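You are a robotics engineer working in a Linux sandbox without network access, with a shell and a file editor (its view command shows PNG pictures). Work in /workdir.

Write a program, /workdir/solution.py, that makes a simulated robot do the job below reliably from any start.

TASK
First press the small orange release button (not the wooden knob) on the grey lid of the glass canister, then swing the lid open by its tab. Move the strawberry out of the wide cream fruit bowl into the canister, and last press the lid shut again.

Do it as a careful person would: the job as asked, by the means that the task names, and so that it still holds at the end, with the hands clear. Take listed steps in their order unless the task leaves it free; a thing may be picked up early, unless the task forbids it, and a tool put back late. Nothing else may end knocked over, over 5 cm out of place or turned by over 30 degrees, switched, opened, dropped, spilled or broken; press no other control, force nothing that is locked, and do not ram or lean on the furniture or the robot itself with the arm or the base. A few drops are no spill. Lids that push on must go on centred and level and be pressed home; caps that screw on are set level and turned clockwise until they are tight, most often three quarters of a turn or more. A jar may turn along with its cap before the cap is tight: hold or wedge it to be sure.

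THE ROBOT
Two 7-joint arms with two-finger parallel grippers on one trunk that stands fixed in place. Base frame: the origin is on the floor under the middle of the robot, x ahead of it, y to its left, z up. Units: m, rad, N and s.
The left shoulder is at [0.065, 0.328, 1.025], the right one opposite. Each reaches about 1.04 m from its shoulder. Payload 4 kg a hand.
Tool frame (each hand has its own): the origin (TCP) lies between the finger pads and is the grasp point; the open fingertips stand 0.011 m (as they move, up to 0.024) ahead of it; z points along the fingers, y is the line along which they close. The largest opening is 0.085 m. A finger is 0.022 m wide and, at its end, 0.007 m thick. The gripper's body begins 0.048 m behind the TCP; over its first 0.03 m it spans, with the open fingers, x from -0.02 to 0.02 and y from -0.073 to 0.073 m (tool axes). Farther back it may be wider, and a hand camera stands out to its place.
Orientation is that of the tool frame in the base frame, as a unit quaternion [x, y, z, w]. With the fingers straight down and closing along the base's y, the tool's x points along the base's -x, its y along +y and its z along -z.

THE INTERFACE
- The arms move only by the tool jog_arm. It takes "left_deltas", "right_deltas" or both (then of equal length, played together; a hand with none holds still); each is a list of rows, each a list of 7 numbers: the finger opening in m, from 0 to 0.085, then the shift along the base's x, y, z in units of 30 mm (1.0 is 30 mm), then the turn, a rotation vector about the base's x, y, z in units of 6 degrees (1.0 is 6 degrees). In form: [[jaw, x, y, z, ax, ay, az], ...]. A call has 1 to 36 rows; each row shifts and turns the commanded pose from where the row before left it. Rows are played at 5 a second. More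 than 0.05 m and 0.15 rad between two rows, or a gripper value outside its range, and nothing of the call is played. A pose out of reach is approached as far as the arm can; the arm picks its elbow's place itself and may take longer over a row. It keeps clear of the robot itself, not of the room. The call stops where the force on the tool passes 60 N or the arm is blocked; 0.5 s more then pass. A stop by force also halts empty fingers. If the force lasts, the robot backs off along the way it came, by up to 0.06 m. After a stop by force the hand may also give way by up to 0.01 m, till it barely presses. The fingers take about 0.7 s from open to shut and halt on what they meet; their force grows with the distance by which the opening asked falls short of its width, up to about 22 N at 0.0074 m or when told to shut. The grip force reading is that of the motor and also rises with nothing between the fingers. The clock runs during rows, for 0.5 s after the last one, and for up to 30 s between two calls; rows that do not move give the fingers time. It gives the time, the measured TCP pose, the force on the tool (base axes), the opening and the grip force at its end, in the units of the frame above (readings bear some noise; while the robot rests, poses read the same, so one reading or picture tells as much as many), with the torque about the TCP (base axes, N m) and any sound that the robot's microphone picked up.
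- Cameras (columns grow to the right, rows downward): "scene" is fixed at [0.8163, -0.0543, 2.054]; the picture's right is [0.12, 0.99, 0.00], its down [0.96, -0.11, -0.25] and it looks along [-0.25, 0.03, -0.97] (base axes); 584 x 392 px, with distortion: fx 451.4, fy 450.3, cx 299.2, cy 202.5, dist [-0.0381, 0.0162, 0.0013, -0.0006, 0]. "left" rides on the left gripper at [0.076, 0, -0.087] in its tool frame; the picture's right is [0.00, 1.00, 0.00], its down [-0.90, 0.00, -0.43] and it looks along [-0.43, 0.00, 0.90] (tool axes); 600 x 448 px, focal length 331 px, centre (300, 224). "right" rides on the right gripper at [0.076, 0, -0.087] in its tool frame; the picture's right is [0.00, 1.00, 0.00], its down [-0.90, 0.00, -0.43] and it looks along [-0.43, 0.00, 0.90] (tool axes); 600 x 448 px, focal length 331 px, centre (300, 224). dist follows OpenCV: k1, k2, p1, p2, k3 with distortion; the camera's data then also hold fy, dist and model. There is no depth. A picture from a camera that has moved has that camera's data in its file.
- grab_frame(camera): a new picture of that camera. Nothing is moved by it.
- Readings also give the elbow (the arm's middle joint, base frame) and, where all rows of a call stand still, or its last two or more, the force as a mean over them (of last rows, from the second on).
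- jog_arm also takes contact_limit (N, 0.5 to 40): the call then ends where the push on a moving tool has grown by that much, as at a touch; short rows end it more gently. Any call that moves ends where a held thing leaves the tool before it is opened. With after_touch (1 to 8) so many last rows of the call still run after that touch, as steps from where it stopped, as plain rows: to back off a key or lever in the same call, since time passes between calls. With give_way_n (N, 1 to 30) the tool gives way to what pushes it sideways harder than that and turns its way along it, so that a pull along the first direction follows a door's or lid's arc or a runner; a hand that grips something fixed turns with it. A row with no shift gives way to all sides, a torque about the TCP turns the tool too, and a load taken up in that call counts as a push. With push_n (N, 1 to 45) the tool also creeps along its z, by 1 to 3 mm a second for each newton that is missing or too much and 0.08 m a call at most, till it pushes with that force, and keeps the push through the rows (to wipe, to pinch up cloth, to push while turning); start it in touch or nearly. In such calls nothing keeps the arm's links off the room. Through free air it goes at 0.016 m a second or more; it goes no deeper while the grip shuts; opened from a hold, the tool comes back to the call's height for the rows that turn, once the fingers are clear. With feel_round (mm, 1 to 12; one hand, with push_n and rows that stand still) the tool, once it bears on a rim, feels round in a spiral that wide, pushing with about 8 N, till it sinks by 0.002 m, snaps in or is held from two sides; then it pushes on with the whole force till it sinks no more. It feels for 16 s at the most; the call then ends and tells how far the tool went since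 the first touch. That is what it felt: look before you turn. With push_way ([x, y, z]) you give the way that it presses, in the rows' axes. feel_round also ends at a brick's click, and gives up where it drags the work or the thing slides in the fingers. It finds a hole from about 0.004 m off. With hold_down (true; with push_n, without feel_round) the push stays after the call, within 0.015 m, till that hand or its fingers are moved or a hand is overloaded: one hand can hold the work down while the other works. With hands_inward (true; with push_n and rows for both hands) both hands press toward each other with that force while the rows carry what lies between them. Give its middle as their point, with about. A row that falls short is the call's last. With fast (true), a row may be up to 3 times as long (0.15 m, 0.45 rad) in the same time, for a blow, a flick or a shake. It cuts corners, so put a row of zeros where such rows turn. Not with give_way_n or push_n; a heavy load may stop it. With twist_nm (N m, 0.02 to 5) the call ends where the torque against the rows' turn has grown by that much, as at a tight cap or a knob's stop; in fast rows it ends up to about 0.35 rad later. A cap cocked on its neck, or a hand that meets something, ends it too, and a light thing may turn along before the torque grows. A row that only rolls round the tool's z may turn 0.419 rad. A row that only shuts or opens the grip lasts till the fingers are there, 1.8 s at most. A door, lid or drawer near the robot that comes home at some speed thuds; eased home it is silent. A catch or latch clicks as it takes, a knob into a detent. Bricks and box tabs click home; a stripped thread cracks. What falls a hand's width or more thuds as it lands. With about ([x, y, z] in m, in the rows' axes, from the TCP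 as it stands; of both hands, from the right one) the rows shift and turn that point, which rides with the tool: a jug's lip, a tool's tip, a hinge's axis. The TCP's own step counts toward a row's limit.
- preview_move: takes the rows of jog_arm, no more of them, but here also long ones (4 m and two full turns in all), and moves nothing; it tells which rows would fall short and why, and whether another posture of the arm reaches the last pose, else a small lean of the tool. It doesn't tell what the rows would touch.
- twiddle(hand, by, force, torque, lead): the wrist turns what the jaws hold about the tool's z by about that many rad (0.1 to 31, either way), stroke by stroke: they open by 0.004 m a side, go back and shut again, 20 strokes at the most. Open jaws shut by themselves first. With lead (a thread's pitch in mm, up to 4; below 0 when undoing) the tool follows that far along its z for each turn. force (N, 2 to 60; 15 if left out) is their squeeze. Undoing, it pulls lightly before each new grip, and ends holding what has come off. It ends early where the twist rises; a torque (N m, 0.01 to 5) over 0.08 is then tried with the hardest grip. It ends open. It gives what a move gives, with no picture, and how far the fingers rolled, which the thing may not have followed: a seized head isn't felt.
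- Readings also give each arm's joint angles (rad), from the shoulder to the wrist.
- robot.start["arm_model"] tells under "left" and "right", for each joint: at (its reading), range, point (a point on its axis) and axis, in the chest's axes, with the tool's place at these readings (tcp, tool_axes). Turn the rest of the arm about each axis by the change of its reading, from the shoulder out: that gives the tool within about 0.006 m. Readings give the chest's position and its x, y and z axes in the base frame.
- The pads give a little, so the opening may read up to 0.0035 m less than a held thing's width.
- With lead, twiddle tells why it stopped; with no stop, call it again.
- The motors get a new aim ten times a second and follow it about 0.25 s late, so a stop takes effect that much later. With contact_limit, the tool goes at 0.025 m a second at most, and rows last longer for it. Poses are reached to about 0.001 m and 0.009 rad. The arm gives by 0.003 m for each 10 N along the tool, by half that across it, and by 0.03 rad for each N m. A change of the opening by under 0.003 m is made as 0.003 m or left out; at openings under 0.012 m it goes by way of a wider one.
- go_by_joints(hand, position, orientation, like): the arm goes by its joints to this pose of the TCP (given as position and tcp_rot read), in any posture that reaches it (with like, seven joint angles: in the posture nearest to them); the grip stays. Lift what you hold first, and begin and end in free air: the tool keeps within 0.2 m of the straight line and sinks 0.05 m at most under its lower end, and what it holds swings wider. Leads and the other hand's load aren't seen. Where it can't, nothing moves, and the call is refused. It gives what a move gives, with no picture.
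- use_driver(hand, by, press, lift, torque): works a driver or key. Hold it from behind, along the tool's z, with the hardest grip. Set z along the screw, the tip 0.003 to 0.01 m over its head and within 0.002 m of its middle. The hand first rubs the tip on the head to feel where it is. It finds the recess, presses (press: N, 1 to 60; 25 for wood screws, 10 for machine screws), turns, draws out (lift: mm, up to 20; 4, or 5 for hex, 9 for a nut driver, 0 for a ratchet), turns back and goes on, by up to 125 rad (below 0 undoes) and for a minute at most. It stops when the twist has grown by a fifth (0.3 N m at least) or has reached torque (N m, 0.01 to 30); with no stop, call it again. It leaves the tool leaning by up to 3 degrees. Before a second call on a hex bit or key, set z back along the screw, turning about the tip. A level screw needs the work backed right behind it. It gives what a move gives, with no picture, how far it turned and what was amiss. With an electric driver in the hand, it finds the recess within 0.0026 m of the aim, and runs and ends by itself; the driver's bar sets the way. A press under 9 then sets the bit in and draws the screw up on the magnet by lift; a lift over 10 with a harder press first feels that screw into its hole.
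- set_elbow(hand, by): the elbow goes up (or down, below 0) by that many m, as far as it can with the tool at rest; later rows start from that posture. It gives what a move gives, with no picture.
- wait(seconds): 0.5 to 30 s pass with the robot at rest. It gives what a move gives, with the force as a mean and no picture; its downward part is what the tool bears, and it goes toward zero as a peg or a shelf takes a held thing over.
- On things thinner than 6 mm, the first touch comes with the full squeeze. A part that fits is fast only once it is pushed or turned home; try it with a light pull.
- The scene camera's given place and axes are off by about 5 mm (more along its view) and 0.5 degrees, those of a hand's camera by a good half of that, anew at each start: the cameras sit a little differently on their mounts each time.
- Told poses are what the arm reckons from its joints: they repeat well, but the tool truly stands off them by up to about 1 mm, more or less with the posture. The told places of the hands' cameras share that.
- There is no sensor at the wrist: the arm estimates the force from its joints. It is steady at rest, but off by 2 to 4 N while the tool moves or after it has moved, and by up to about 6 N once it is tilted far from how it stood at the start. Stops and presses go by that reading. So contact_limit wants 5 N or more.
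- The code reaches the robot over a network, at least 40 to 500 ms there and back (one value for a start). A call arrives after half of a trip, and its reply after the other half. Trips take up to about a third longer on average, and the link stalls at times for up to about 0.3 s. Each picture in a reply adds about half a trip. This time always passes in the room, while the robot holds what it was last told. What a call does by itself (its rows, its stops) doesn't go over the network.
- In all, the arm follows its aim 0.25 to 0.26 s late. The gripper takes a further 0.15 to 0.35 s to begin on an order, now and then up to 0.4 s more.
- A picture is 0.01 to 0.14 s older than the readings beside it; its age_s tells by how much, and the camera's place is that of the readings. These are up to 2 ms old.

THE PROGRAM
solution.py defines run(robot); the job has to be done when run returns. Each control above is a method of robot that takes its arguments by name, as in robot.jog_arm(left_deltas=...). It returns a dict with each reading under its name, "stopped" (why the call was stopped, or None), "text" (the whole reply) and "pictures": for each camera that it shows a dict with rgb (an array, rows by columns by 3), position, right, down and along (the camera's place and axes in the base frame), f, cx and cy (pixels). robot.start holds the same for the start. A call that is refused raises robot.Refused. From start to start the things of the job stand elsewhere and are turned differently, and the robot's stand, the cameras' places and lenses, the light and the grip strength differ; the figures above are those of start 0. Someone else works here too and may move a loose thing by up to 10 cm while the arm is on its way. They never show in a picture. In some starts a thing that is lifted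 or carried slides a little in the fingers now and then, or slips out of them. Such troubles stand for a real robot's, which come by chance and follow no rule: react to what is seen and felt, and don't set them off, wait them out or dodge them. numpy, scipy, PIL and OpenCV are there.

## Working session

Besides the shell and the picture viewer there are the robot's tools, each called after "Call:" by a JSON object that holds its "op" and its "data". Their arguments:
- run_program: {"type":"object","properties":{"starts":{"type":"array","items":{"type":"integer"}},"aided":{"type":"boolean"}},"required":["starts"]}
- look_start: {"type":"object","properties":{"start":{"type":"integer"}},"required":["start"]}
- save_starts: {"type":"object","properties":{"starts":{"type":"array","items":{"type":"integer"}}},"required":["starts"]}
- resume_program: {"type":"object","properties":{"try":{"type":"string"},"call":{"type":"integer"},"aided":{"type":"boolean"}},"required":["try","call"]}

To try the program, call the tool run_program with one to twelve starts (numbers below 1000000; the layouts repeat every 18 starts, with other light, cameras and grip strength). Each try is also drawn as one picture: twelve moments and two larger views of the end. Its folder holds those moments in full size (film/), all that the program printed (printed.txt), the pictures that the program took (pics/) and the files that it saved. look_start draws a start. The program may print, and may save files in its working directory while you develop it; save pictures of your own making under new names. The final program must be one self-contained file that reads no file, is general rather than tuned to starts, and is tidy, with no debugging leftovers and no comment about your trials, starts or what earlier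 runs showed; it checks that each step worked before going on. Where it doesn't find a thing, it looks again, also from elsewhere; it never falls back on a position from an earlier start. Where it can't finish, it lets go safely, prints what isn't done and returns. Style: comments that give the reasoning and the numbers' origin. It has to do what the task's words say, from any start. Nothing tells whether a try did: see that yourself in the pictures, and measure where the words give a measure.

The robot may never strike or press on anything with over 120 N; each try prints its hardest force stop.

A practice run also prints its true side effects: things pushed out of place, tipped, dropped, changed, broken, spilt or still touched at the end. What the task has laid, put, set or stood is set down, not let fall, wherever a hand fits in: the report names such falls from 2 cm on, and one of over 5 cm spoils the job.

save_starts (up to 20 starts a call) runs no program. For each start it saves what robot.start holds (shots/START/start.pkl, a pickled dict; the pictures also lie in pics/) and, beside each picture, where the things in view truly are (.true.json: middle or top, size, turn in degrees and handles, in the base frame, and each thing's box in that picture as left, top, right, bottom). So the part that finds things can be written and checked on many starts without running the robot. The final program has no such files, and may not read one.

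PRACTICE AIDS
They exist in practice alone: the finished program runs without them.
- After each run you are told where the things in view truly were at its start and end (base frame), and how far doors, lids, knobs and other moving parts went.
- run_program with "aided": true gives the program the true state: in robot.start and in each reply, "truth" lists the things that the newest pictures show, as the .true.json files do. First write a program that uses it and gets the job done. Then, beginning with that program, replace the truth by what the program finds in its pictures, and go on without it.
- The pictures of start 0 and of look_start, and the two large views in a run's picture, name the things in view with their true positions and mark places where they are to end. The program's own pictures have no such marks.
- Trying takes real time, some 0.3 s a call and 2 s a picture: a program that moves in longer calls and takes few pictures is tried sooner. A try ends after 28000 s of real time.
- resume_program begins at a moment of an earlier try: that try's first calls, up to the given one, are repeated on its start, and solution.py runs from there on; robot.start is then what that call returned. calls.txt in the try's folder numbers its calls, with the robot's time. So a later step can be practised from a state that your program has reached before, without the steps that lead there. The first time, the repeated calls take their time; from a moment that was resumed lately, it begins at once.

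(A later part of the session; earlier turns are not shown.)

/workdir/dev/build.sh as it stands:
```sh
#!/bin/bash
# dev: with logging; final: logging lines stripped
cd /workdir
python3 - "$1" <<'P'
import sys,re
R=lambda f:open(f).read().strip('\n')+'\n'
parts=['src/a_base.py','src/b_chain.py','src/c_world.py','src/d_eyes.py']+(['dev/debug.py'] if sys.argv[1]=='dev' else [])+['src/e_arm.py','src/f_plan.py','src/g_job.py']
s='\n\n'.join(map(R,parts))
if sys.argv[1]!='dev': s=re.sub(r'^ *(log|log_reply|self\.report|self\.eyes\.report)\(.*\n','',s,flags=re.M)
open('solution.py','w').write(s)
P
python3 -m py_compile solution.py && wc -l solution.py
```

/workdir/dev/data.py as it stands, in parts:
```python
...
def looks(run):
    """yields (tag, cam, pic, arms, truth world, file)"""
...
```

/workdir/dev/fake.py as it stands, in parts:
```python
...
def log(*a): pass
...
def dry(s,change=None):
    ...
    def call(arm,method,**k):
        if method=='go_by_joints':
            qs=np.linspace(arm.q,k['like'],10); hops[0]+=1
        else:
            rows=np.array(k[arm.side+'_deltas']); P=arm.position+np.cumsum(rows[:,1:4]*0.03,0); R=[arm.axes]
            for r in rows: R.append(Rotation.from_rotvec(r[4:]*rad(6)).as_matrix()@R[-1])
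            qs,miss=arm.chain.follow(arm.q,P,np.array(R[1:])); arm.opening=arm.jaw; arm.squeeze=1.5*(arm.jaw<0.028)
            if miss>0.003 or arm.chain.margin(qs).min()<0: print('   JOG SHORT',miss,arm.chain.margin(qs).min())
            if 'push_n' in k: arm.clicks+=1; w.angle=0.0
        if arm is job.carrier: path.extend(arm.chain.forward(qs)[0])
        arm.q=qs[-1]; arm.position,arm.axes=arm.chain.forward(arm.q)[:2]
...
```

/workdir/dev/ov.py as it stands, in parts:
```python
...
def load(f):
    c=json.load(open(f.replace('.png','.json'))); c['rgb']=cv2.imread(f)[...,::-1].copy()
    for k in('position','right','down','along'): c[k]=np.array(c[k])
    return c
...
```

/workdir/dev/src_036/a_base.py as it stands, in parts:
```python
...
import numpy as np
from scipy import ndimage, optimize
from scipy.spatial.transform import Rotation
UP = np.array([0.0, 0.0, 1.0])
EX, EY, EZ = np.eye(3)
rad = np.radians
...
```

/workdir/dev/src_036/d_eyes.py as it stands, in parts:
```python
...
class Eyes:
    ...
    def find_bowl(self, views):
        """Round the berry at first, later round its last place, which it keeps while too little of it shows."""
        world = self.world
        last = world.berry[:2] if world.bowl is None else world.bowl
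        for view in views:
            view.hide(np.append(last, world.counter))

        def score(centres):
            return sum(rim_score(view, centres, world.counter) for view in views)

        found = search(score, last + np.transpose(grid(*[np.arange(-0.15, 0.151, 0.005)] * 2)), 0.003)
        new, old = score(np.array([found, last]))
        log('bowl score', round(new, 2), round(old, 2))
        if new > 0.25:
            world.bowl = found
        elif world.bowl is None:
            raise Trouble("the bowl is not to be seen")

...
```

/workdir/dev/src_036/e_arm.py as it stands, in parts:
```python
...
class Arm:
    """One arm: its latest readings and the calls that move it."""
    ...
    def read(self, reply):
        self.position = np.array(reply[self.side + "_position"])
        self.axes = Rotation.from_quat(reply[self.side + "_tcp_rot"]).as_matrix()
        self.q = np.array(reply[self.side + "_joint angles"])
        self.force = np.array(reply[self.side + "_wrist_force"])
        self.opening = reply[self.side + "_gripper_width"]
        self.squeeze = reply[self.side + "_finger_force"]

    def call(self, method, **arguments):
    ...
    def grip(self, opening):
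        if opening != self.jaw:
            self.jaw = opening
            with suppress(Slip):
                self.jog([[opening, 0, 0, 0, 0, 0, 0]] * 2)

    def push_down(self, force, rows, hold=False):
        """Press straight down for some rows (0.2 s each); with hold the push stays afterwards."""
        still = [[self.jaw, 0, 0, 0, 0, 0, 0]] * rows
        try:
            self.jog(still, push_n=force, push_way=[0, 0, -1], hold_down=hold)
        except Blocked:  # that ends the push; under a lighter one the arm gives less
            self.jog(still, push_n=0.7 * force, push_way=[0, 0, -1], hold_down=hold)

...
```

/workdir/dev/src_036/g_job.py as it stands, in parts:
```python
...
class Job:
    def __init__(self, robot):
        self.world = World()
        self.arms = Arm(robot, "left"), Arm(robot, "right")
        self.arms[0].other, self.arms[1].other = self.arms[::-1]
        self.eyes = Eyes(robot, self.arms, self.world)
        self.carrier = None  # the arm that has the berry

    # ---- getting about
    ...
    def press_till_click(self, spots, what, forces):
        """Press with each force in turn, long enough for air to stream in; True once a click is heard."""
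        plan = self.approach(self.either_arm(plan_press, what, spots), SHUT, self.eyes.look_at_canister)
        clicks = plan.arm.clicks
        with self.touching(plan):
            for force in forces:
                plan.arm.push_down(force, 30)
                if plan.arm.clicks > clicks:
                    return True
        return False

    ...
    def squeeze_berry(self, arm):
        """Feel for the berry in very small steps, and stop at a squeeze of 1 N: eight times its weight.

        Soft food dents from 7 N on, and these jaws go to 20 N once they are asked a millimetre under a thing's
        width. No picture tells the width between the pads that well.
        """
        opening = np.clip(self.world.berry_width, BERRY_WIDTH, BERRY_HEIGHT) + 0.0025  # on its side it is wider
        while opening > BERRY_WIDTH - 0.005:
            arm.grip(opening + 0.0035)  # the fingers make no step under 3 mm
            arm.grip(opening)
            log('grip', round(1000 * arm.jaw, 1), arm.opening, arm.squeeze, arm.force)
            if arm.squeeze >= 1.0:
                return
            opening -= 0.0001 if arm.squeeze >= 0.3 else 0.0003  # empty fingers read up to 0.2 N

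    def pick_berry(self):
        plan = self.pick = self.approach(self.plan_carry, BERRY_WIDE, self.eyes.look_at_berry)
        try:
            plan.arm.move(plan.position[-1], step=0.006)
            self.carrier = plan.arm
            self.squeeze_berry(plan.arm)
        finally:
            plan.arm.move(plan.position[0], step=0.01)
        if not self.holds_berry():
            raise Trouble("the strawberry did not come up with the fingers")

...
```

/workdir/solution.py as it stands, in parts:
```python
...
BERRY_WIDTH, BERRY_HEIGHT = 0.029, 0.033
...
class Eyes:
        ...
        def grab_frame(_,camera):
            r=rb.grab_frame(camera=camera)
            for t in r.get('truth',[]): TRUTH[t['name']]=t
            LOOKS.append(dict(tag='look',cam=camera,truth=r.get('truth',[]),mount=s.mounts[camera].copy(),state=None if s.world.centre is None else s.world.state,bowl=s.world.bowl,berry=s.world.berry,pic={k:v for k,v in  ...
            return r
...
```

```bash
cd /workdir && for d in runs/036_*; do echo "== $d"; grep "^grip" $d/log.txt | tail -5 | awk '{printf "%s/%s/%s  ", $2,$3*1000,$4}'; echo; grep -h "^in \|TROUBLE\|MOVED\|LOST" $d/log.txt | cut -c1-150; grep "S berry" $d/log.txt | tail -1 | cut -c1-140; done; grep -n "R .*\|press\|DONE" runs/036_start1022/log.txt | head -12 | cut -c1-330; sed -n 20,45p runs/036_start1022/calls.txt | tr '\n' ';'
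```

```text
== runs/036_start1008
28.8/29/0.1  28.5/28.4/0.9  28.4/28.7/0.3  28.3/28.7/0.1  28.0/28.1/1.2  
in hand [(array([-1.07 ,  0.098]), array([28.035, 27.267]))] 0.0281 1.1
in hand [(array([14.977,  6.552]), array([1.156, 4.24 ])), (array([0.328, 0.191]), array([31.224, 26.984]))] 0.0281 0.9
in [ 0.3 -0.8 -0.9] 0.0281 1.5
in hand [(array([ -0.582, -30.117]), array([12.649, 12.649]))] 0.032 0.1
  S berry 55 [0.677 0.09  1.052] [-77.6  96.8] bowl [ 0.933 -0.088] berry [0.682 0.101 0.928]
== runs/036_start1009
29.7/29.2/0.1  29.4/29.2/0.2  29.1/29.2/0.2  28.8/29.2/0.0  28.5/28.8/1.1  
MOVED [ 70.771 -68.357   0.   ]
in hand [(array([-0.443,  0.459]), array([28.751, 27.952]))] 0.0288 0.7
in hand [(array([0.453, 1.966]), array([31.096, 28.305]))] 0.0288 1.0
in [0.5 1.1 1.4] 0.0288 1.2
in hand [(array([ -2.655, -41.022]), array([13.628, 13.628]))] 0.0328 0.0
  S berry 61 [ 0.521 -0.013  1.054] [-49.   95.1] bowl [0.893 0.149] berry [0.521 0.004 0.93 ]
== runs/036_start1010
28.8/28.9/0.0  28.5/28.9/0.1  28.2/28.3/0.9  28.1/28.3/0.4  28.0/28.1/1.1  
in hand [(array([ 0.221, -1.305]), array([30.327, 26.488]))] 0.0281 0.8
in hand [(array([-1.993,  0.483]), array([32.589, 29.522]))] 0.0281 1.4
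in [-2.1 -1.2  1. ] 0.0281 0.1
in hand [(array([  6.068, -44.64 ]), array([14.139, 13.757]))] 0.032 0.2
  S berry 55 [ 0.577 -0.04   1.055] [-54.6  96.1] bowl [0.86  0.007] berry [ 0.573 -0.039  0.931]
== runs/036_start1011
28.8/28.9/0.1  28.5/28.9/0.1  28.2/28.4/0.9  28.1/28.4/0.1  27.8/28.1/1.3  
in hand [(array([-0.772, -0.098]), array([29.69 , 31.295]))] 0.0281 0.4
in hand [(array([ 2.205, -0.361]), array([33.1  , 31.505]))] 0.0281 0.5
in [ 0.3 -1.1  0.9] 0.0281 0.2
in hand [(array([ -0.466, -35.171]), array([12.027, 13.23 ]))] 0.0321 0.0
  S berry 55 [ 0.602 -0.093  1.054] [-105.8   95.5] bowl [0.769 0.205] berry [ 0.621 -0.079  0.93 ]
== runs/036_start1012
28.5/28.8/0.1  28.2/28.3/0.7  28.1/28.3/0.9  28.0/28.3/0.1  27.7/28.1/1.2  
in hand [(array([-13.118,  -6.44 ]), array([1.196, 4.385])), (array([ 2.627, -1.059]), array([31.091, 27.903]))] 0.0281 1.2
in hand [(array([ 2.793, -0.569]), array([30.777, 28.779]))] 0.0281 0.9
in [2.9 0.5 2. ] 0.0281 1.2
in hand [(array([ 12.544, -34.95 ]), array([14.747, 13.949]))] 0.0315 0.0
  S berry 55 [ 0.592 -0.062  1.054] [-166.8   95.9] bowl [0.878 0.099] berry [ 0.599 -0.097  0.93 ]
== runs/036_start1013
29.3/28.8/0.1  29.0/28.8/0.0  28.7/28.8/0.0  28.4/28.8/0.0  28.1/28.1/1.4  
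in hand [(array([-0.486,  0.032]), array([27.805, 27.01 ]))] 0.0284 1.2
in hand [(array([0.984, 0.248]), array([31.35 , 28.175]))] 0.0284 0.6
in [-3.2  0.3  0.6] 0.0281 0.1
in hand [(array([  3.405, -16.645]), array([13.923, 15.116]))] 0.032 0.0
  S berry 55 [0.641 0.067 1.054] [-63.   96.9] bowl [ 0.911 -0.091] berry [0.645 0.051 0.93 ]
== runs/036_start1014
29.1/29.2/0.0  28.8/29.2/0.0  28.5/28.6/0.1  28.2/28.9/0.1  27.9/27.9/1.5  
in hand [(array([0.535, 1.234]), array([28.897, 30.799]))] 0.0279 1.1
in hand [(array([-0.635,  0.74 ]), array([31.955, 31.194]))] 0.0279 1.2
in [ 0.1 -0.4  1.6] 0.0279 1.1
in hand [(array([  0.509, -34.672]), array([12.505, 12.126]))] 0.032 0.1
  S berry 55 [ 0.576 -0.063  1.054] [88.7 96.7] bowl [0.742 0.177] berry [ 0.591 -0.079  0.93 ]
== runs/036_start1018
28.8/29.1/0.0  28.5/28.3/0.1  28.2/28.3/0.1  27.9/28.3/0.1  27.6/28.1/1.0  
in hand [(array([ 0.028, -0.616]), array([29.596, 29.596]))] 0.0281 1.1
in hand [(array([ 1.707, -1.929]), array([31.033, 29.378]))] 0.0281 1.0
in [0.3 0.4 0.5] 0.0281 0.5
in hand [(array([  0.574, -33.422]), array([13.214, 13.214]))] 0.0317 0.1
  S berry 55 [ 0.652 -0.132  1.054] [154.9  96. ] bowl [0.779 0.218] berry [ 0.658 -0.151  0.93 ]
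== runs/036_start1020
29.8/30.4/0.1  29.5/29.1/0.1  29.2/29.1/0.1  28.9/29.1/0.1  28.6/28.8/1.5  
MOVED [ 72.091 -42.028   0.   ]
in hand [(array([ 0.762, -1.351]), array([30.395, 28.087]))] 0.0288 0.7
in hand [(array([ 0.643, -0.909]), array([31.644, 28.171]))] 0.0288 1.0
in [-2.  -1.1 -0.1] 0.0288 0.9
in hand [(array([ -1.231, -32.019]), array([13.075, 12.69 ]))] 0.0323 0.2
  S berry 61 [0.613 0.061 1.055] [-81.7  96.3] bowl [ 0.876 -0.03 ] berry [0.618 0.073 0.931]
== runs/036_start1022
28.5/28.8/0.1  28.2/28.3/0.4  28.1/28.3/0.9  28.0/28.3/0.3  27.9/28.1/1.1  
in hand [(array([-0.122,  0.305]), array([28.334, 30.695]))] 0.0281 1.3
in hand [(array([0.053, 0.2  ]), array([31.337, 30.945]))] 0.0281 1.1
in [-0.7 -0.6  0.2] 0.0281 1.1
in hand [(array([ -5.435, -38.23 ]), array([14.077, 13.686]))] 0.0317 0.1
  S berry 55 [ 0.605 -0.021  1.054] [-79.2  95.4] bowl [0.772 0.207] berry [0.611 0.013 0.93 ]
== runs/036_start1023
28.4/28.7/0.5  28.3/28.7/0.7  28.2/28.7/0.1  27.9/28.3/0.8  27.8/28.3/1.1  
in hand [(array([-1.368, -1.227]), array([30.094, 28.088]))] 0.0283 0.6
in hand [(array([ 0.523, -0.606]), array([30.511, 28.102]))] 0.0283 1.0
in [1.3 0.  0.7] 0.0283 0.4
in hand [(array([  0.811, -29.738]), array([12.856, 12.856]))] 0.0325 0.1
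  S berry 55 [ 0.638 -0.092  1.053] [158.7  96.3] bowl [0.995 0.103] berry [ 0.645 -0.103  0.929]
== runs/036_start1025
28.0/28.3/0.9  27.9/28.3/0.1  27.6/28/0.7  27.5/28/0.0  27.2/27.6/1.8  
in hand [(array([ 0.986, -2.042]), array([28.32 , 26.326]))] 0.0276 1.4
in hand [(array([-0.501,  0.163]), array([27.507, 29.5  ]))] 0.0276 1.5
in [2.  0.7 0.5] 0.0276 1.8
in hand [(array([  9.933, -18.587]), array([13.624, 15.227]))] 0.0315 0.0
  S berry 55 [0.558 0.148 1.054] [106.7  97.1] bowl [ 0.86  -0.141] berry [0.536 0.128 0.93 ]
6:DONE find the things
13:   R right jog_arm 76.1 None ['heard: click']
14:press off [ 0.723 -0.749 -2.894] F [-2.8 -2.5 16.6]
15:DONE press the release button
28:press off [-0.26  -0.422  0.209] F [-8.7  7.9 37.5]
38:DONE open the lid
80:DONE put the strawberry into the canister
96:   R left jog_arm 308.3 None ['heard: click']
97:press off [-0.667 -0.774 -5.803] F [-3.7  0.3 19.5]
101:DONE press the lid shut
20 37.1 s go_by_joints;21 39.5 s go_by_joints;22 41.6 s go_by_joints;23 43.8 s go_by_joints;24 46.0 s go_by_joints;25 46.1 s grab_frame;26 46.2 s grab_frame;27 48.8 s go_by_joints;28 50.9 s go_by_joints;29 51.0 s grab_frame;30 51.1 s grab_frame;31 51.2 s grab_frame;32 60.2 s go_by_joints;33 62.0 s jog_arm;34 62.0 s grab_frame;35 62.2 s grab_frame;36 62.3 s grab_frame;37 66.5 s jog_arm;38 66.6 s grab_frame;39 66.7 s grab_frame;40 66.8 s grab_frame;41 69.6 s jog_arm;42 76.1 s jog_arm;43 77.3 s jog_arm;44 78.7 s jog_arm;45 81.3 s go_by_joints;
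```

```bash
cd /workdir && cat runs/036_*/log.txt | grep "^grip" | awk '$2>=29.2 {c[$4]++} END {for (k in c) print k, c[k]}' | sort -n; cat > dev/probe_button.py <<'P'
def run(robot):
    r=robot.grab_frame(camera='right')
    for cam in ('right','left','scene'):
        r=robot.grab_frame(camera=cam); print(cam,[(t['name'],t.get('now')) for t in r.get('truth',[]) if 'now' in t and 'canister' in t['name']])
P
cp dev/probe_button.py solution.py
```

```text
0.0 39
0.1 61
0.2 4
```

Call:
{"op": "resume_program", "data": {"try": "036_start1022", "call": 42, "aided": true}}

```text
start 1022: the program ran to its end; ended at 77 s after 4 calls; force stops 0; side effects: canister vent is still touched; picture: runs/037_start1022/film.png
truly, at the start (base frame, m): canister vent button middle [0.64, -0.039, 1.067], slid to -0.0 (shut 0.0, open 0.003); canister lid middle [0.603, -0.021, 1.055], turned to -0.0 degrees (shut 0.0, open 100.0); hulled strawberry middle [0.731, 0.165, 0.936], turned -45.0 degrees; vacuum canister middle [0.603, -0.021, 0.979], turned 11.0 degrees; canister pump middle [0.6, -0.006, 1.115], slid to -0.0 (shut 0.0, open 0.028)
truly, at the end (base frame, m): canister lid middle [0.603, -0.021, 1.055], turned to -0.0 degrees (shut 0.0, open 100.0); hulled strawberry middle [0.731, 0.165, 0.936], turned -45.0 degrees; vacuum canister middle [0.603, -0.021, 0.979], turned 11.0 degrees; canister pump middle [0.6, -0.006, 1.115], slid to -0.0 (shut 0.0, open 0.028); stoneware fruit bowl middle [0.774, 0.208, 0.948], turned -45.0 degrees
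truly, parts that move: canister vent button slides from 0 (shut) to 3 (open) mm: -0 at the start, -0 to 3 on the way, 3 at the end; canister lid turns from 0 (shut) to 100 (open) degrees: -0 at the start, -0 to -0 on the way, -0 at the end; canister pump slides from 0 (shut) to 28 (open) mm: -0 at the start, -0 to -0 on the way, -0 at the end
right [('canister vent button', 0.003), ('canister lid', -0.0), ('canister pump', -0.0)]
left [('canister vent button', 0.003), ('canister lid', -0.0), ('canister pump', -0.0)]
scene [('canister lid', -0.0), ('canister pump', -0.0)]
```

```bash
cd /workdir && python3 - <<'P'
def sub(f,a,b):
    f='src/'+f; s=open(f).read(); assert s.count(a)==1,(f,a,s.count(a)); open(f,'w').write(s.replace(a,b))
s=open('src/g_job.py').read()
a=s.index('        opening = np.clip(self.world.berry_width'); b=s.index('    def pick_berry')
s=s[:a]+'''        opening = np.clip(self.world.berry_width, BERRY_WIDTH, BERRY_HEIGHT) + 0.0025  # on its side it is wider
        step = 0.0003
        while opening > BERRY_WIDTH - 0.005:
            arm.grip(opening + 0.0035)  # the fingers make no step under 3 mm
            arm.grip(opening)
            squeeze = arm.mean_squeeze()
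            log('grip', round(1000 * arm.jaw, 1), arm.opening, round(squeeze, 2), arm.force)
            if squeeze >= 0.9:
                return
            if squeeze >= 0.2:  # empty fingers read 0.1 N
                step = 0.0001
            opening -= step

'''+s[b:]
open('src/g_job.py','w').write(s)
sub('g_job.py','and stop at a squeeze of 1 N: eight times its weight.','and stop at a squeeze of about 1 N, eight times its weight.')
sub('e_arm.py','''    def push_down(''','''    def mean_squeeze(self):
        """A light squeeze reads up to 1 N off, so three readings are taken."""
        readings = [self.squeeze]
        for _ in range(2):
            self.call("wait", seconds=0.5)
            readings.append(self.squeeze)
        return np.mean(readings)

    def push_down(''')
sub('g_job.py','plan.arm.push_down(force, 30)','plan.arm.push_down(force, 36)')
P
sed -i "s/        if method=='go_by_joints':/        if method=='wait': return\n        if method=='go_by_joints':/" dev/fake.py
dev/build.sh dev; python3 dev/fake.py '[5]'
cat > dev/hook_slip.py <<'P'

_hop=Arm.hop; _ji=Job.__init__; JOB=[]; SLIPPED=[]
def ji(s,robot): _ji(s,robot); JOB.append(s)
Job.__init__=ji
def hop(arm,q):
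    if arm is JOB[0].carrier and not SLIPPED:
        SLIPPED.append(1)
        f=0.25+0.5*np.random.default_rng(int(1e4*abs(arm.q[0]))).random()
        _hop(arm,arm.q+f*(q-arm.q))
        for o in (arm.jaw+0.008,arm.jaw): r=arm.robot.jog_arm(**{arm.side+'_deltas':[[o,0,0,0,0,0,0]]*2})
        log('FORCED SLIP at',arm.position)
    _hop(arm,q)
Arm.hop=hop
P
cat dev/hook_slip.py >> solution.py
```

```text
1400 solution.py
5 ok hops 42 carry: aside 0.027 high 0.186 length 0.52
```

Call:
{"op": "run_program", "data": {"starts": [2,3,7,11], "aided": true}}

```text
start 2: the program ran to its end; ended at 491 s after 357 calls; force stops 0; side effects: none; picture: runs/038_start2/film.png
truly, at the start (base frame, m): canister vent button middle [0.617, -0.039, 1.067], slid to -0.0 (shut 0.0, open 0.003); canister lid middle [0.577, -0.039, 1.055], turned to -0.0 degrees (shut 0.0, open 100.0); hulled strawberry middle [0.8, 0.007, 0.936], turned -90.0 degrees; vacuum canister middle [0.576, -0.038, 0.979], turned 36.0 degrees; canister pump middle [0.567, -0.026, 1.115], slid to -0.0 (shut 0.0, open 0.028)
truly, at the end (base frame, m): canister vent button middle [0.618, -0.039, 1.067], slid to -0.0 (shut 0.0, open 0.003); canister lid middle [0.577, -0.039, 1.055], turned to -0.0 degrees (shut 0.0, open 100.0); hulled strawberry middle [0.563, -0.01, 0.93], turned 94.0 degrees; vacuum canister middle [0.576, -0.038, 0.979], turned 36.0 degrees; canister pump middle [0.567, -0.026, 1.115], slid to -0.0 (shut 0.0, open 0.028); stoneware fruit bowl middle [0.86, 0.007, 0.948], turned -90.0 degrees
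truly, parts that move: canister vent button slides from 0 (shut) to 3 (open) mm: -0 at the start, -0 to 3 on the way, -0 at the end; canister lid turns from 0 (shut) to 100 (open) degrees: -0 at the start, -0 to 95.8 on the way, -0 at the end; canister pump slides from 0 (shut) to 28 (open) mm: -0 at the start, -0 to -0 on the way, -0 at the end
Trouble: the strawberry is no longer between the fingers.
Done.

start 3: the program ran to its end; ended at 484 s after 347 calls; force stops 0; side effects: none; picture: runs/038_start3/film.png
truly, at the start (base frame, m): canister vent button middle [0.627, -0.124, 1.067], slid to -0.0 (shut 0.0, open 0.003); canister lid middle [0.601, -0.092, 1.055], turned to -0.0 degrees (shut 0.0, open 100.0); hulled strawberry middle [0.728, 0.163, 0.936], turned -45.0 degrees; vacuum canister middle [0.602, -0.091, 0.979], turned -16.0 degrees; canister pump middle [0.606, -0.077, 1.115], slid to -0.0 (shut 0.0, open 0.028)
truly, at the end (base frame, m): canister vent button middle [0.628, -0.126, 1.067], slid to -0.0 (shut 0.0, open 0.003); canister lid middle [0.602, -0.095, 1.055], turned to -0.0 degrees (shut 0.0, open 100.0); vacuum canister middle [0.602, -0.094, 0.979], turned -15.0 degrees; canister pump middle [0.606, -0.079, 1.115], slid to -0.0 (shut 0.0, open 0.028); stoneware fruit bowl middle [0.771, 0.205, 0.948], turned -45.0 degrees
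truly, parts that move: canister vent button slides from 0 (shut) to 3 (open) mm: -0 at the start, -0 to 3 on the way, -0 at the end; canister lid turns from 0 (shut) to 100 (open) degrees: -0 at the start, -0 to 96.7 on the way, -0 at the end; canister pump slides from 0 (shut) to 28 (open) mm: -0 at the start, -0 to -0 on the way, -0 at the end
Trouble: the strawberry is no longer between the fingers.
Done.

start 7: the program ran to its end; ended at 568 s after 382 calls; force stops 0; side effects: none; picture: runs/038_start7/film.png
truly, at the start (base frame, m): canister vent button middle [0.651, -0.152, 1.067], slid to -0.0 (shut 0.0, open 0.003); canister lid middle [0.69, -0.161, 1.055], turned to -0.0 degrees (shut 0.0, open 100.0); hulled strawberry middle [0.885, 0.175, 0.936], turned -45.0 degrees; vacuum canister middle [0.691, -0.162, 0.979], turned -156.0 degrees; canister pump middle [0.697, -0.176, 1.115], slid to -0.0 (shut 0.0, open 0.028)
truly, at the end (base frame, m): canister vent button middle [0.651, -0.15, 1.067], slid to -0.0 (shut 0.0, open 0.003); canister lid middle [0.691, -0.16, 1.055], turned to -0.0 degrees (shut 0.0, open 100.0); vacuum canister middle [0.691, -0.16, 0.979], turned -157.0 degrees; canister pump middle [0.697, -0.174, 1.115], slid to -0.0 (shut 0.0, open 0.028); stoneware fruit bowl middle [0.928, 0.218, 0.948], turned -45.0 degrees
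truly, parts that move: canister vent button slides from 0 (shut) to 3 (open) mm: -0 at the start, -0 to 3 on the way, -0 at the end; canister lid turns from 0 (shut) to 100 (open) degrees: -0 at the start, -0 to 96.7 on the way, -0 at the end; canister pump slides from 0 (shut) to 28 (open) mm: -0 at the start, -0 to -0 on the way, -0 at the end
Trouble: the strawberry is no longer between the fingers.
Done.

start 11: the program ran to its end; ended at 523 s after 347 calls; force stops 0; side effects: none; picture: runs/038_start11/film.png
truly, at the start (base frame, m): canister vent button middle [0.538, 0.01, 1.067], slid to -0.0 (shut 0.0, open 0.003); canister lid middle [0.573, -0.012, 1.055], turned to -0.0 degrees (shut 0.0, open 100.0); hulled strawberry middle [0.789, 0.05, 0.936], turned -90.0 degrees; vacuum canister middle [0.573, -0.013, 0.979], turned -176.0 degrees; canister pump middle [0.574, -0.028, 1.115], slid to -0.0 (shut 0.0, open 0.028)
truly, at the end (base frame, m): canister vent button middle [0.539, 0.011, 1.067], slid to -0.0 (shut 0.0, open 0.003); canister lid middle [0.574, -0.01, 1.055], turned to -0.0 degrees (shut 0.0, open 100.0); hulled strawberry middle [0.535, -0.014, 0.935], turned -109.0 degrees; vacuum canister middle [0.574, -0.011, 0.979], turned -176.0 degrees; canister pump middle [0.575, -0.026, 1.115], slid to -0.0 (shut 0.0, open 0.028); stoneware fruit bowl middle [0.849, 0.05, 0.948], turned -90.0 degrees
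truly, parts that move: canister vent button slides from 0 (shut) to 3 (open) mm: -0 at the start, -0 to 3 on the way, -0 at the end; canister lid turns from 0 (shut) to 100 (open) degrees: -0 at the start, -0 to 96.7 on the way, -0 at the end; canister pump slides from 0 (shut) to 28 (open) mm: -0 at the start, -0 to -0 on the way, -0 at the end
Trouble: the strawberry is no longer between the fingers.
Done.
```

```bash
cd /workdir && for d in runs/038_*; do echo "== $d"; awk '/^grip/ {printf "%s/%s ", $2,$4; g=1; next} g {print ""; g=0} /FORCED|TROUBLE|MOVED|^in \[/ {print}' $d/log.txt | cut -c1-260;  grep "S berry" $d/log.txt | sed 's/.*berry \[\(.*\)\] ERR.*berry/\1 err/' | tail -5 | tr '\n' ';'; echo; done; python3 - <<'P'
import pickle,glob
for d in sorted(glob.glob('runs/038_*')):
    L=pickle.load(open(d+'/looks.pkl','rb')); last=None
    for i,l in enumerate(L):
        for t in l['truth']:
            if 'berry' in t['name'] and (t['centre'],t['tilt'])!=last: last=(t['centre'],t['tilt']); print(d[-2:],i,last,end=' | ')
    print()
P
```

```text
== runs/038_start11
31.5/0.07 31.2/0.1 30.9/0.07 30.6/0.03 30.3/0.03 30.0/0.03 29.7/0.07 29.4/0.03 29.1/0.07 28.8/0.1 28.5/0.07 28.2/0.67 28.1/0.77 28.0/0.37 27.9/0.63 27.8/1.47 
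FORCED SLIP at [0.754 0.045 1.052]
TROUBLE the strawberry is no longer between the fingers
33.4/0.07 33.1/0.03 32.8/0.03 32.5/0.1 32.2/0.07 31.9/0.07 31.6/0.0 31.3/0.13 31.0/0.07 30.7/0.1 30.4/0.77 30.3/0.7 30.2/0.9 
in [-2.4  1.3 -0.8] 0.0308 1.0
0.789 0.051 0.93  err [-0.2  0.9 -6.1];0.81  0.051 0.93  err [-2.7  3.1 -2.1];0.81  0.049 0.93  err [-3.3  0.8 -2.1];0.81  0.049 0.93  err [-3.4  1.1 -2.1]; 0.538 -0.012  0.93  err [ 3.2  1.8 -6.1];
== runs/038_start2
31.5/0.03 31.2/0.03 30.9/0.07 30.6/0.1 30.3/0.07 30.0/0.1 29.7/0.0 29.4/0.03 29.1/0.07 28.8/0.07 28.5/0.07 28.2/0.77 28.1/0.9 
FORCED SLIP at [ 0.738 -0.003  1.068]
TROUBLE the strawberry is no longer between the fingers
34.8/0.03 34.5/0.03 34.2/0.07 33.9/0.0 33.6/0.03 33.3/0.03 33.0/0.0 32.7/0.03 32.4/0.03 32.1/0.07 31.8/0.07 31.5/0.07 31.2/0.07 30.9/0.07 30.6/0.67 30.5/0.57 30.4/0.13 30.3/0.33 30.2/0.97 
in [-1.5  0.8  0.5] 0.0304 1.5
0.8   0.006 0.93  err [ 0.4 -0.8 -5.9]; 0.924 -0.054  0.93  err [ 7.7 -1.  -3.9]; 0.917 -0.058  0.93  err [ 0.5 -5.  -3.9]; 0.917 -0.057  0.93  err [ 0.9 -4.4 -3.9]; 0.56  -0.013  0.93  err [-2.8 -2.7  0.1];
== runs/038_start3
31.6/0.1 31.3/0.1 31.0/0.1 30.7/0.07 30.4/0.13 30.1/0.03 29.8/0.07 29.5/0.03 29.2/0.1 28.9/0.03 28.6/0.07 28.3/0.77 28.2/0.3 28.1/0.8 28.0/0.47 27.9/0.4 27.8/1.37 
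FORCED SLIP at [0.732 0.064 1.154]
TROUBLE the strawberry is no longer between the fingers
31.5/0.03 31.2/0.1 30.9/0.13 30.6/0.1 30.3/0.03 30.0/0.07 29.7/0.07 29.4/0.33 29.3/0.33 29.2/0.33 29.1/0.27 29.0/0.23 28.9/1.07 
in [-1.7 -1.2  0.9] 0.0288 1.0
0.729 0.163 0.93  err [ 0.8 -0.5 -5.7];0.838 0.262 0.93  err [ 0.3 -0.6 -3.7];0.837 0.26  0.93  err [-1.2 -2.8 -3.7];0.837 0.26  0.93  err [-1.4 -3.1 -3.7]; 0.603 -0.061  0.93  err [-2.7 -0.3  0.3];
== runs/038_start7
31.9/0.1 31.6/0.03 31.3/0.0 31.0/0.13 30.7/0.1 30.4/0.07 30.1/0.03 29.8/0.1 29.5/0.03 29.2/0.1 28.9/0.0 28.6/0.77 28.5/0.53 28.4/0.33 28.3/0.03 28.2/0.97 
FORCED SLIP at [0.766 0.05  1.085]
TROUBLE the strawberry is no longer between the fingers
35.5/0.07 35.2/0.1 34.9/0.0 34.6/0.07 34.3/0.07 34.0/0.07 33.7/0.0 33.4/0.03 33.1/0.1 32.8/0.03 32.5/0.7 32.4/0.33 32.3/0.03 32.2/0.03 32.1/0.07 32.0/0.83 31.9/0.53 31.8/0.43 31.7/0.8 31.6/0.57 31.5/0.57 31.4/1.17 
in [-1.3  0.8  2.7] 0.0316 1.1
0.884 0.176 0.93  err [-0.6  1.  -5.5];0.78  0.081 0.924 err [ 0.5 -1.9 -3.5];0.778 0.08  0.924 err [-1.5 -3.  -3.5];0.777 0.08  0.924 err [-1.7 -3.  -3.5]; 0.712 -0.161  0.93  err [-3.3 -2.3  0.5];
11 0 ([0.789, 0.05, 0.936], 0) | 11 40 ([0.776, 0.06, 1.011], 0) | 11 44 ([0.813, 0.048, 0.932], 116) | 11 63 ([0.8, 0.06, 1.009], 116) | 11 64 ([0.799, 0.06, 1.009], 116) | 11 67 ([0.559, 0.006, 1.079], 116) | 11 70 ([0.569, -0.004, 1.054], 116) | 11 72 ([0.569, -0.003, 1.054], 116) | 11 74 ([0.535, -0.014, 0.936], 66) | 11 93 ([0.535, -0.014, 0.935], 66) | 
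t2 0 ([0.8, 0.007, 0.936], 0) | t2 40 ([0.784, -0.001, 1.012], 0) | t2 44 ([0.916, -0.053, 0.934], 93) | t2 63 ([0.89, -0.029, 1.002], 93) | t2 64 ([0.89, -0.029, 1.003], 93) | t2 66 ([0.89, -0.03, 1.003], 93) | t2 67 ([0.56, -0.045, 1.085], 55) | t2 68 ([0.561, -0.045, 1.084], 55) | t2 69 ([0.56, -0.045, 1.084], 55) | t2 70 ([0.567, -0.037, 1.058], 55) | t2 74 ([0.563, -0.01, 0.93], 117) | 
t3 0 ([0.728, 0.163, 0.936], 0) | t3 40 ([0.723, 0.165, 1.013], 0) | t3 41 ([0.723, 0.165, 1.014], 0) | t3 44 ([0.838, 0.263, 0.934], 93) | t3 63 ([0.815, 0.244, 1.006], 93) | t3 67 ([0.582, -0.101, 1.08], 108) | t3 68 ([0.583, -0.101, 1.079], 108) | t3 70 ([0.593, -0.096, 1.054], 108) | t3 74 ([0.606, -0.061, 0.93], 117) | 
t7 0 ([0.885, 0.175, 0.936], 0) | t7 40 ([0.866, 0.177, 1.013], 0) | t7 42 ([0.866, 0.177, 1.012], 0) | t7 44 ([0.779, 0.083, 0.928], 93) | t7 63 ([0.763, 0.072, 1.004], 93) | t7 67 ([0.671, -0.153, 1.081], 94) | t7 70 ([0.683, -0.156, 1.055], 94) | t7 71 ([0.683, -0.155, 1.055], 94) | t7 74 ([0.715, -0.159, 0.93], 117) | 
```

```bash
cd /workdir && python3 - <<'P'
def sub(f,a,b):
    f='src/'+f; s=open(f).read(); assert s.count(a)==1,(f,a,s.count(a)); open(f,'w').write(s.replace(a,b))
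sub('d_eyes.py','''        new, old = score(np.array([found, last]))
        log('bowl score', round(new, 2), round(old, 2))
        if new > 0.25:
''','''        if score(found[None])[0] > 0.25:  # a quarter of the rim in one view
''')
sub('g_job.py','''        self.carrier = None  # the arm that has the berry
''','''        self.carrier, self.pick = None, None  # the arm that has the berry, and the plan by which it took it
''')
P
dev/build.sh final; awk 'length>120 {print FILENAME": "FNR": "length}' solution.py
python3 - <<'P'
import ast,re
src=open('/workdir/solution.py').read(); tree=ast.parse(src)
for fn in [n for n in ast.walk(tree) if isinstance(n,ast.FunctionDef)]:
    st={n.id for n in ast.walk(fn) if isinstance(n,ast.Name) and isinstance(n.ctx,ast.Store)}|{a.arg for a in fn.args.args}
    ld={n.id for n in ast.walk(fn) if isinstance(n,ast.Name) and isinstance(n.ctx,ast.Load)}
    if st-ld-{'_','self'}: print('unused in',fn.name,st-ld-{'_'})
names=[n.name for n in ast.walk(tree) if isinstance(n,(ast.FunctionDef,ast.ClassDef))]+[t.id for n in tree.body if isinstance(n,ast.Assign) for t in ast.walk(n) if isinstance(t,ast.Name) and isinstance(t.ctx,ast.Store)]+[a.asname or a.name for n in tree.body if isinstance(n,(ast.Import,ast.ImportFrom)) for a in n.names]
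print('once:',[n for n in names if len(re.findall(r'\b'+n+r'\b',src))<2])
attrs={n.attr for n in ast.walk(tree) if isinstance(n,ast.Attribute) and isinstance(n.ctx,ast.Store)}-{n.attr for n in ast.walk(tree) if isinstance(n,ast.Attribute) and isinstance(n.ctx,ast.Load)}
print('attrs never read:',attrs)
P
grep -n -i "log(\|report\|pickle\|open(\|truth\|trial\|layout\|earlier\|practice\|debug\|TODO" solution.py; sed -n '/^SAME_PLACE/,$p' solution.py | sed -n 1,8p; grep -n "^class \|^def " solution.py | wc -l
```

```text
1347 solution.py
unused in press_button {'tries'}
unused in shut_lid {'tries'}
once: ['EX', 'ndimage']
attrs never read: set()
320:        red, warm = np.moveaxis(-np.diff(np.log(self.rgb + 0.04)), -1, 0)  # ln(R / G) and ln(G / B)
854:    """Shut fingertips come down on one of these spots of the lid, the earlier the better.
1249:    # ---- the steps; tries counts the earlier attempts at a step
SAME_PLACE = 0.015  # a plan is shifted along with its thing up to this far, and made anew beyond
SHUT_SPOTS = [(0.048, 0.0, LID_TOP), (0.042, -0.02, LID_TOP)]  # over the catch, yet inside the glass's foot
ON_CATCH = rad(2.6)  # an unlatched lid rests on its catch at this angle; pictures tell angles to about half a degree
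OPEN_ENOUGH = rad(88)  # from here on the lid stays up by itself
MOTOR_SHARE = 0.45  # the grip's motor shows this much of what bears on a finger, by the arm's own force reading
TRIES = 5


53
```

```bash
cd /workdir && sed -i 's/from scipy import ndimage, optimize/from scipy import optimize/; s/^EX, EY, EZ = np.eye(3)/EY, EZ = np.eye(3)[1:]/' src/a_base.py && dev/build.sh final && cat > dev/t_far.py <<'P'
exec(open('/workdir/dev/fake.py').read().split("if __name__")[0])
import warnings; warnings.simplefilter('error')
def far_berry(w): w.berry=w.berry+[0.6,0,0]; w.bowl=w.bowl+[0.6,0]
def far_can(w): w.centre=w.centre+[0.55,0,0]
def very_far(w): w.centre=w.centre+[2,0,0]
for c in (far_berry,far_can,very_far): print(c.__name__); dry(3,c)
P
python3 dev/t_far.py 2>&1 | uniq -c | cut -c1-200; sed -n 1,30p solution.py
```

```text
1347 solution.py
      1 Exception ignored in: <_io.FileIO name='/workdir/shots/3/start.pkl' mode='rb' closefd=True>
      1 Traceback (most recent call last):
      1   File "<string>", line 15, in dry
      1 ResourceWarning: unclosed file <_io.BufferedReader name='/workdir/shots/3/start.pkl'>
      1 Exception ignored in: <_io.FileIO name='/workdir/shots/3/pics/000_scene.true.json' mode='rb' closefd=True>
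      1 Traceback (most recent call last):
      1   File "<string>", line 16, in dry
      1 ResourceWarning: unclosed file <_io.TextIOWrapper name='/workdir/shots/3/pics/000_scene.true.json' mode='r' encoding='UTF-8'>
      1 far_berry
      5 Trouble: no arm can get at the strawberry.
      1 3 FAILED hops 51
      1 Exception ignored in: <_io.FileIO name='/workdir/shots/3/start.pkl' mode='rb' closefd=True>
      1 Traceback (most recent call last):
      1   File "<string>", line 15, in dry
      1 ResourceWarning: unclosed file <_io.BufferedReader name='/workdir/shots/3/start.pkl'>
      1 Exception ignored in: <_io.FileIO name='/workdir/shots/3/pics/000_scene.true.json' mode='rb' closefd=True>
      1 Traceback (most recent call last):
      1   File "<string>", line 16, in dry
      1 ResourceWarning: unclosed file <_io.TextIOWrapper name='/workdir/shots/3/pics/000_scene.true.json' mode='r' encoding='UTF-8'>
      1 far_can
      5 Trouble: no arm can get at the button.
      1 3 FAILED hops 49
      1 Exception ignored in: <_io.FileIO name='/workdir/shots/3/start.pkl' mode='rb' closefd=True>
      1 Traceback (most recent call last):
      1   File "<string>", line 15, in dry
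      1 ResourceWarning: unclosed file <_io.BufferedReader name='/workdir/shots/3/start.pkl'>
      1 Exception ignored in: <_io.FileIO name='/workdir/shots/3/pics/000_scene.true.json' mode='rb' closefd=True>
      1 Traceback (most recent call last):
      1   File "<string>", line 16, in dry
      1 ResourceWarning: unclosed file <_io.TextIOWrapper name='/workdir/shots/3/pics/000_scene.true.json' mode='r' encoding='UTF-8'>
      1 very_far
      5 Trouble: no arm can get at a view of the canister.
      1 The hands stay where they are: no arm can get at a view of the canister.
      1 3 FAILED hops 0
"""Vent and open a vacuum canister, put a strawberry from a bowl into it, and press its lid shut.

The canister's place and its lid's angle come from fitting its outline to the pictures of all three cameras; the
berry is a red patch of the right size, the bowl a yellowish ring. Each touch is planned for both arms, checked
against balls that fill the hand and the arm, and corrected by a last look from close by. After each step a click
or a picture has to show that it worked; if not, the hands look anew from elsewhere and try again.
Units are m, rad and N, in the base frame unless said otherwise.
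"""
import copy
from contextlib import contextmanager, suppress
from types import SimpleNamespace

import cv2
import numpy as np
from scipy import optimize
from scipy.spatial.transform import Rotation

UP = np.array([0.0, 0.0, 1.0])
EY, EZ = np.eye(3)[1:]
rad = np.radians


class Trouble(Exception):
    """A step did not work out; the message says what was seen or felt."""


class Slip(Trouble):
    """The berry lost touch with a finger. Only a picture tells whether it fell or merely slid a little."""
```

```bash
cd /workdir && rm -rf dev/src_039 && cp -r src dev/src_039 && cp solution.py dev/solution_039.py && md5sum solution.py
```

```text
c63d27c8f0fc37fa8af20bfc52db0421  solution.py
```

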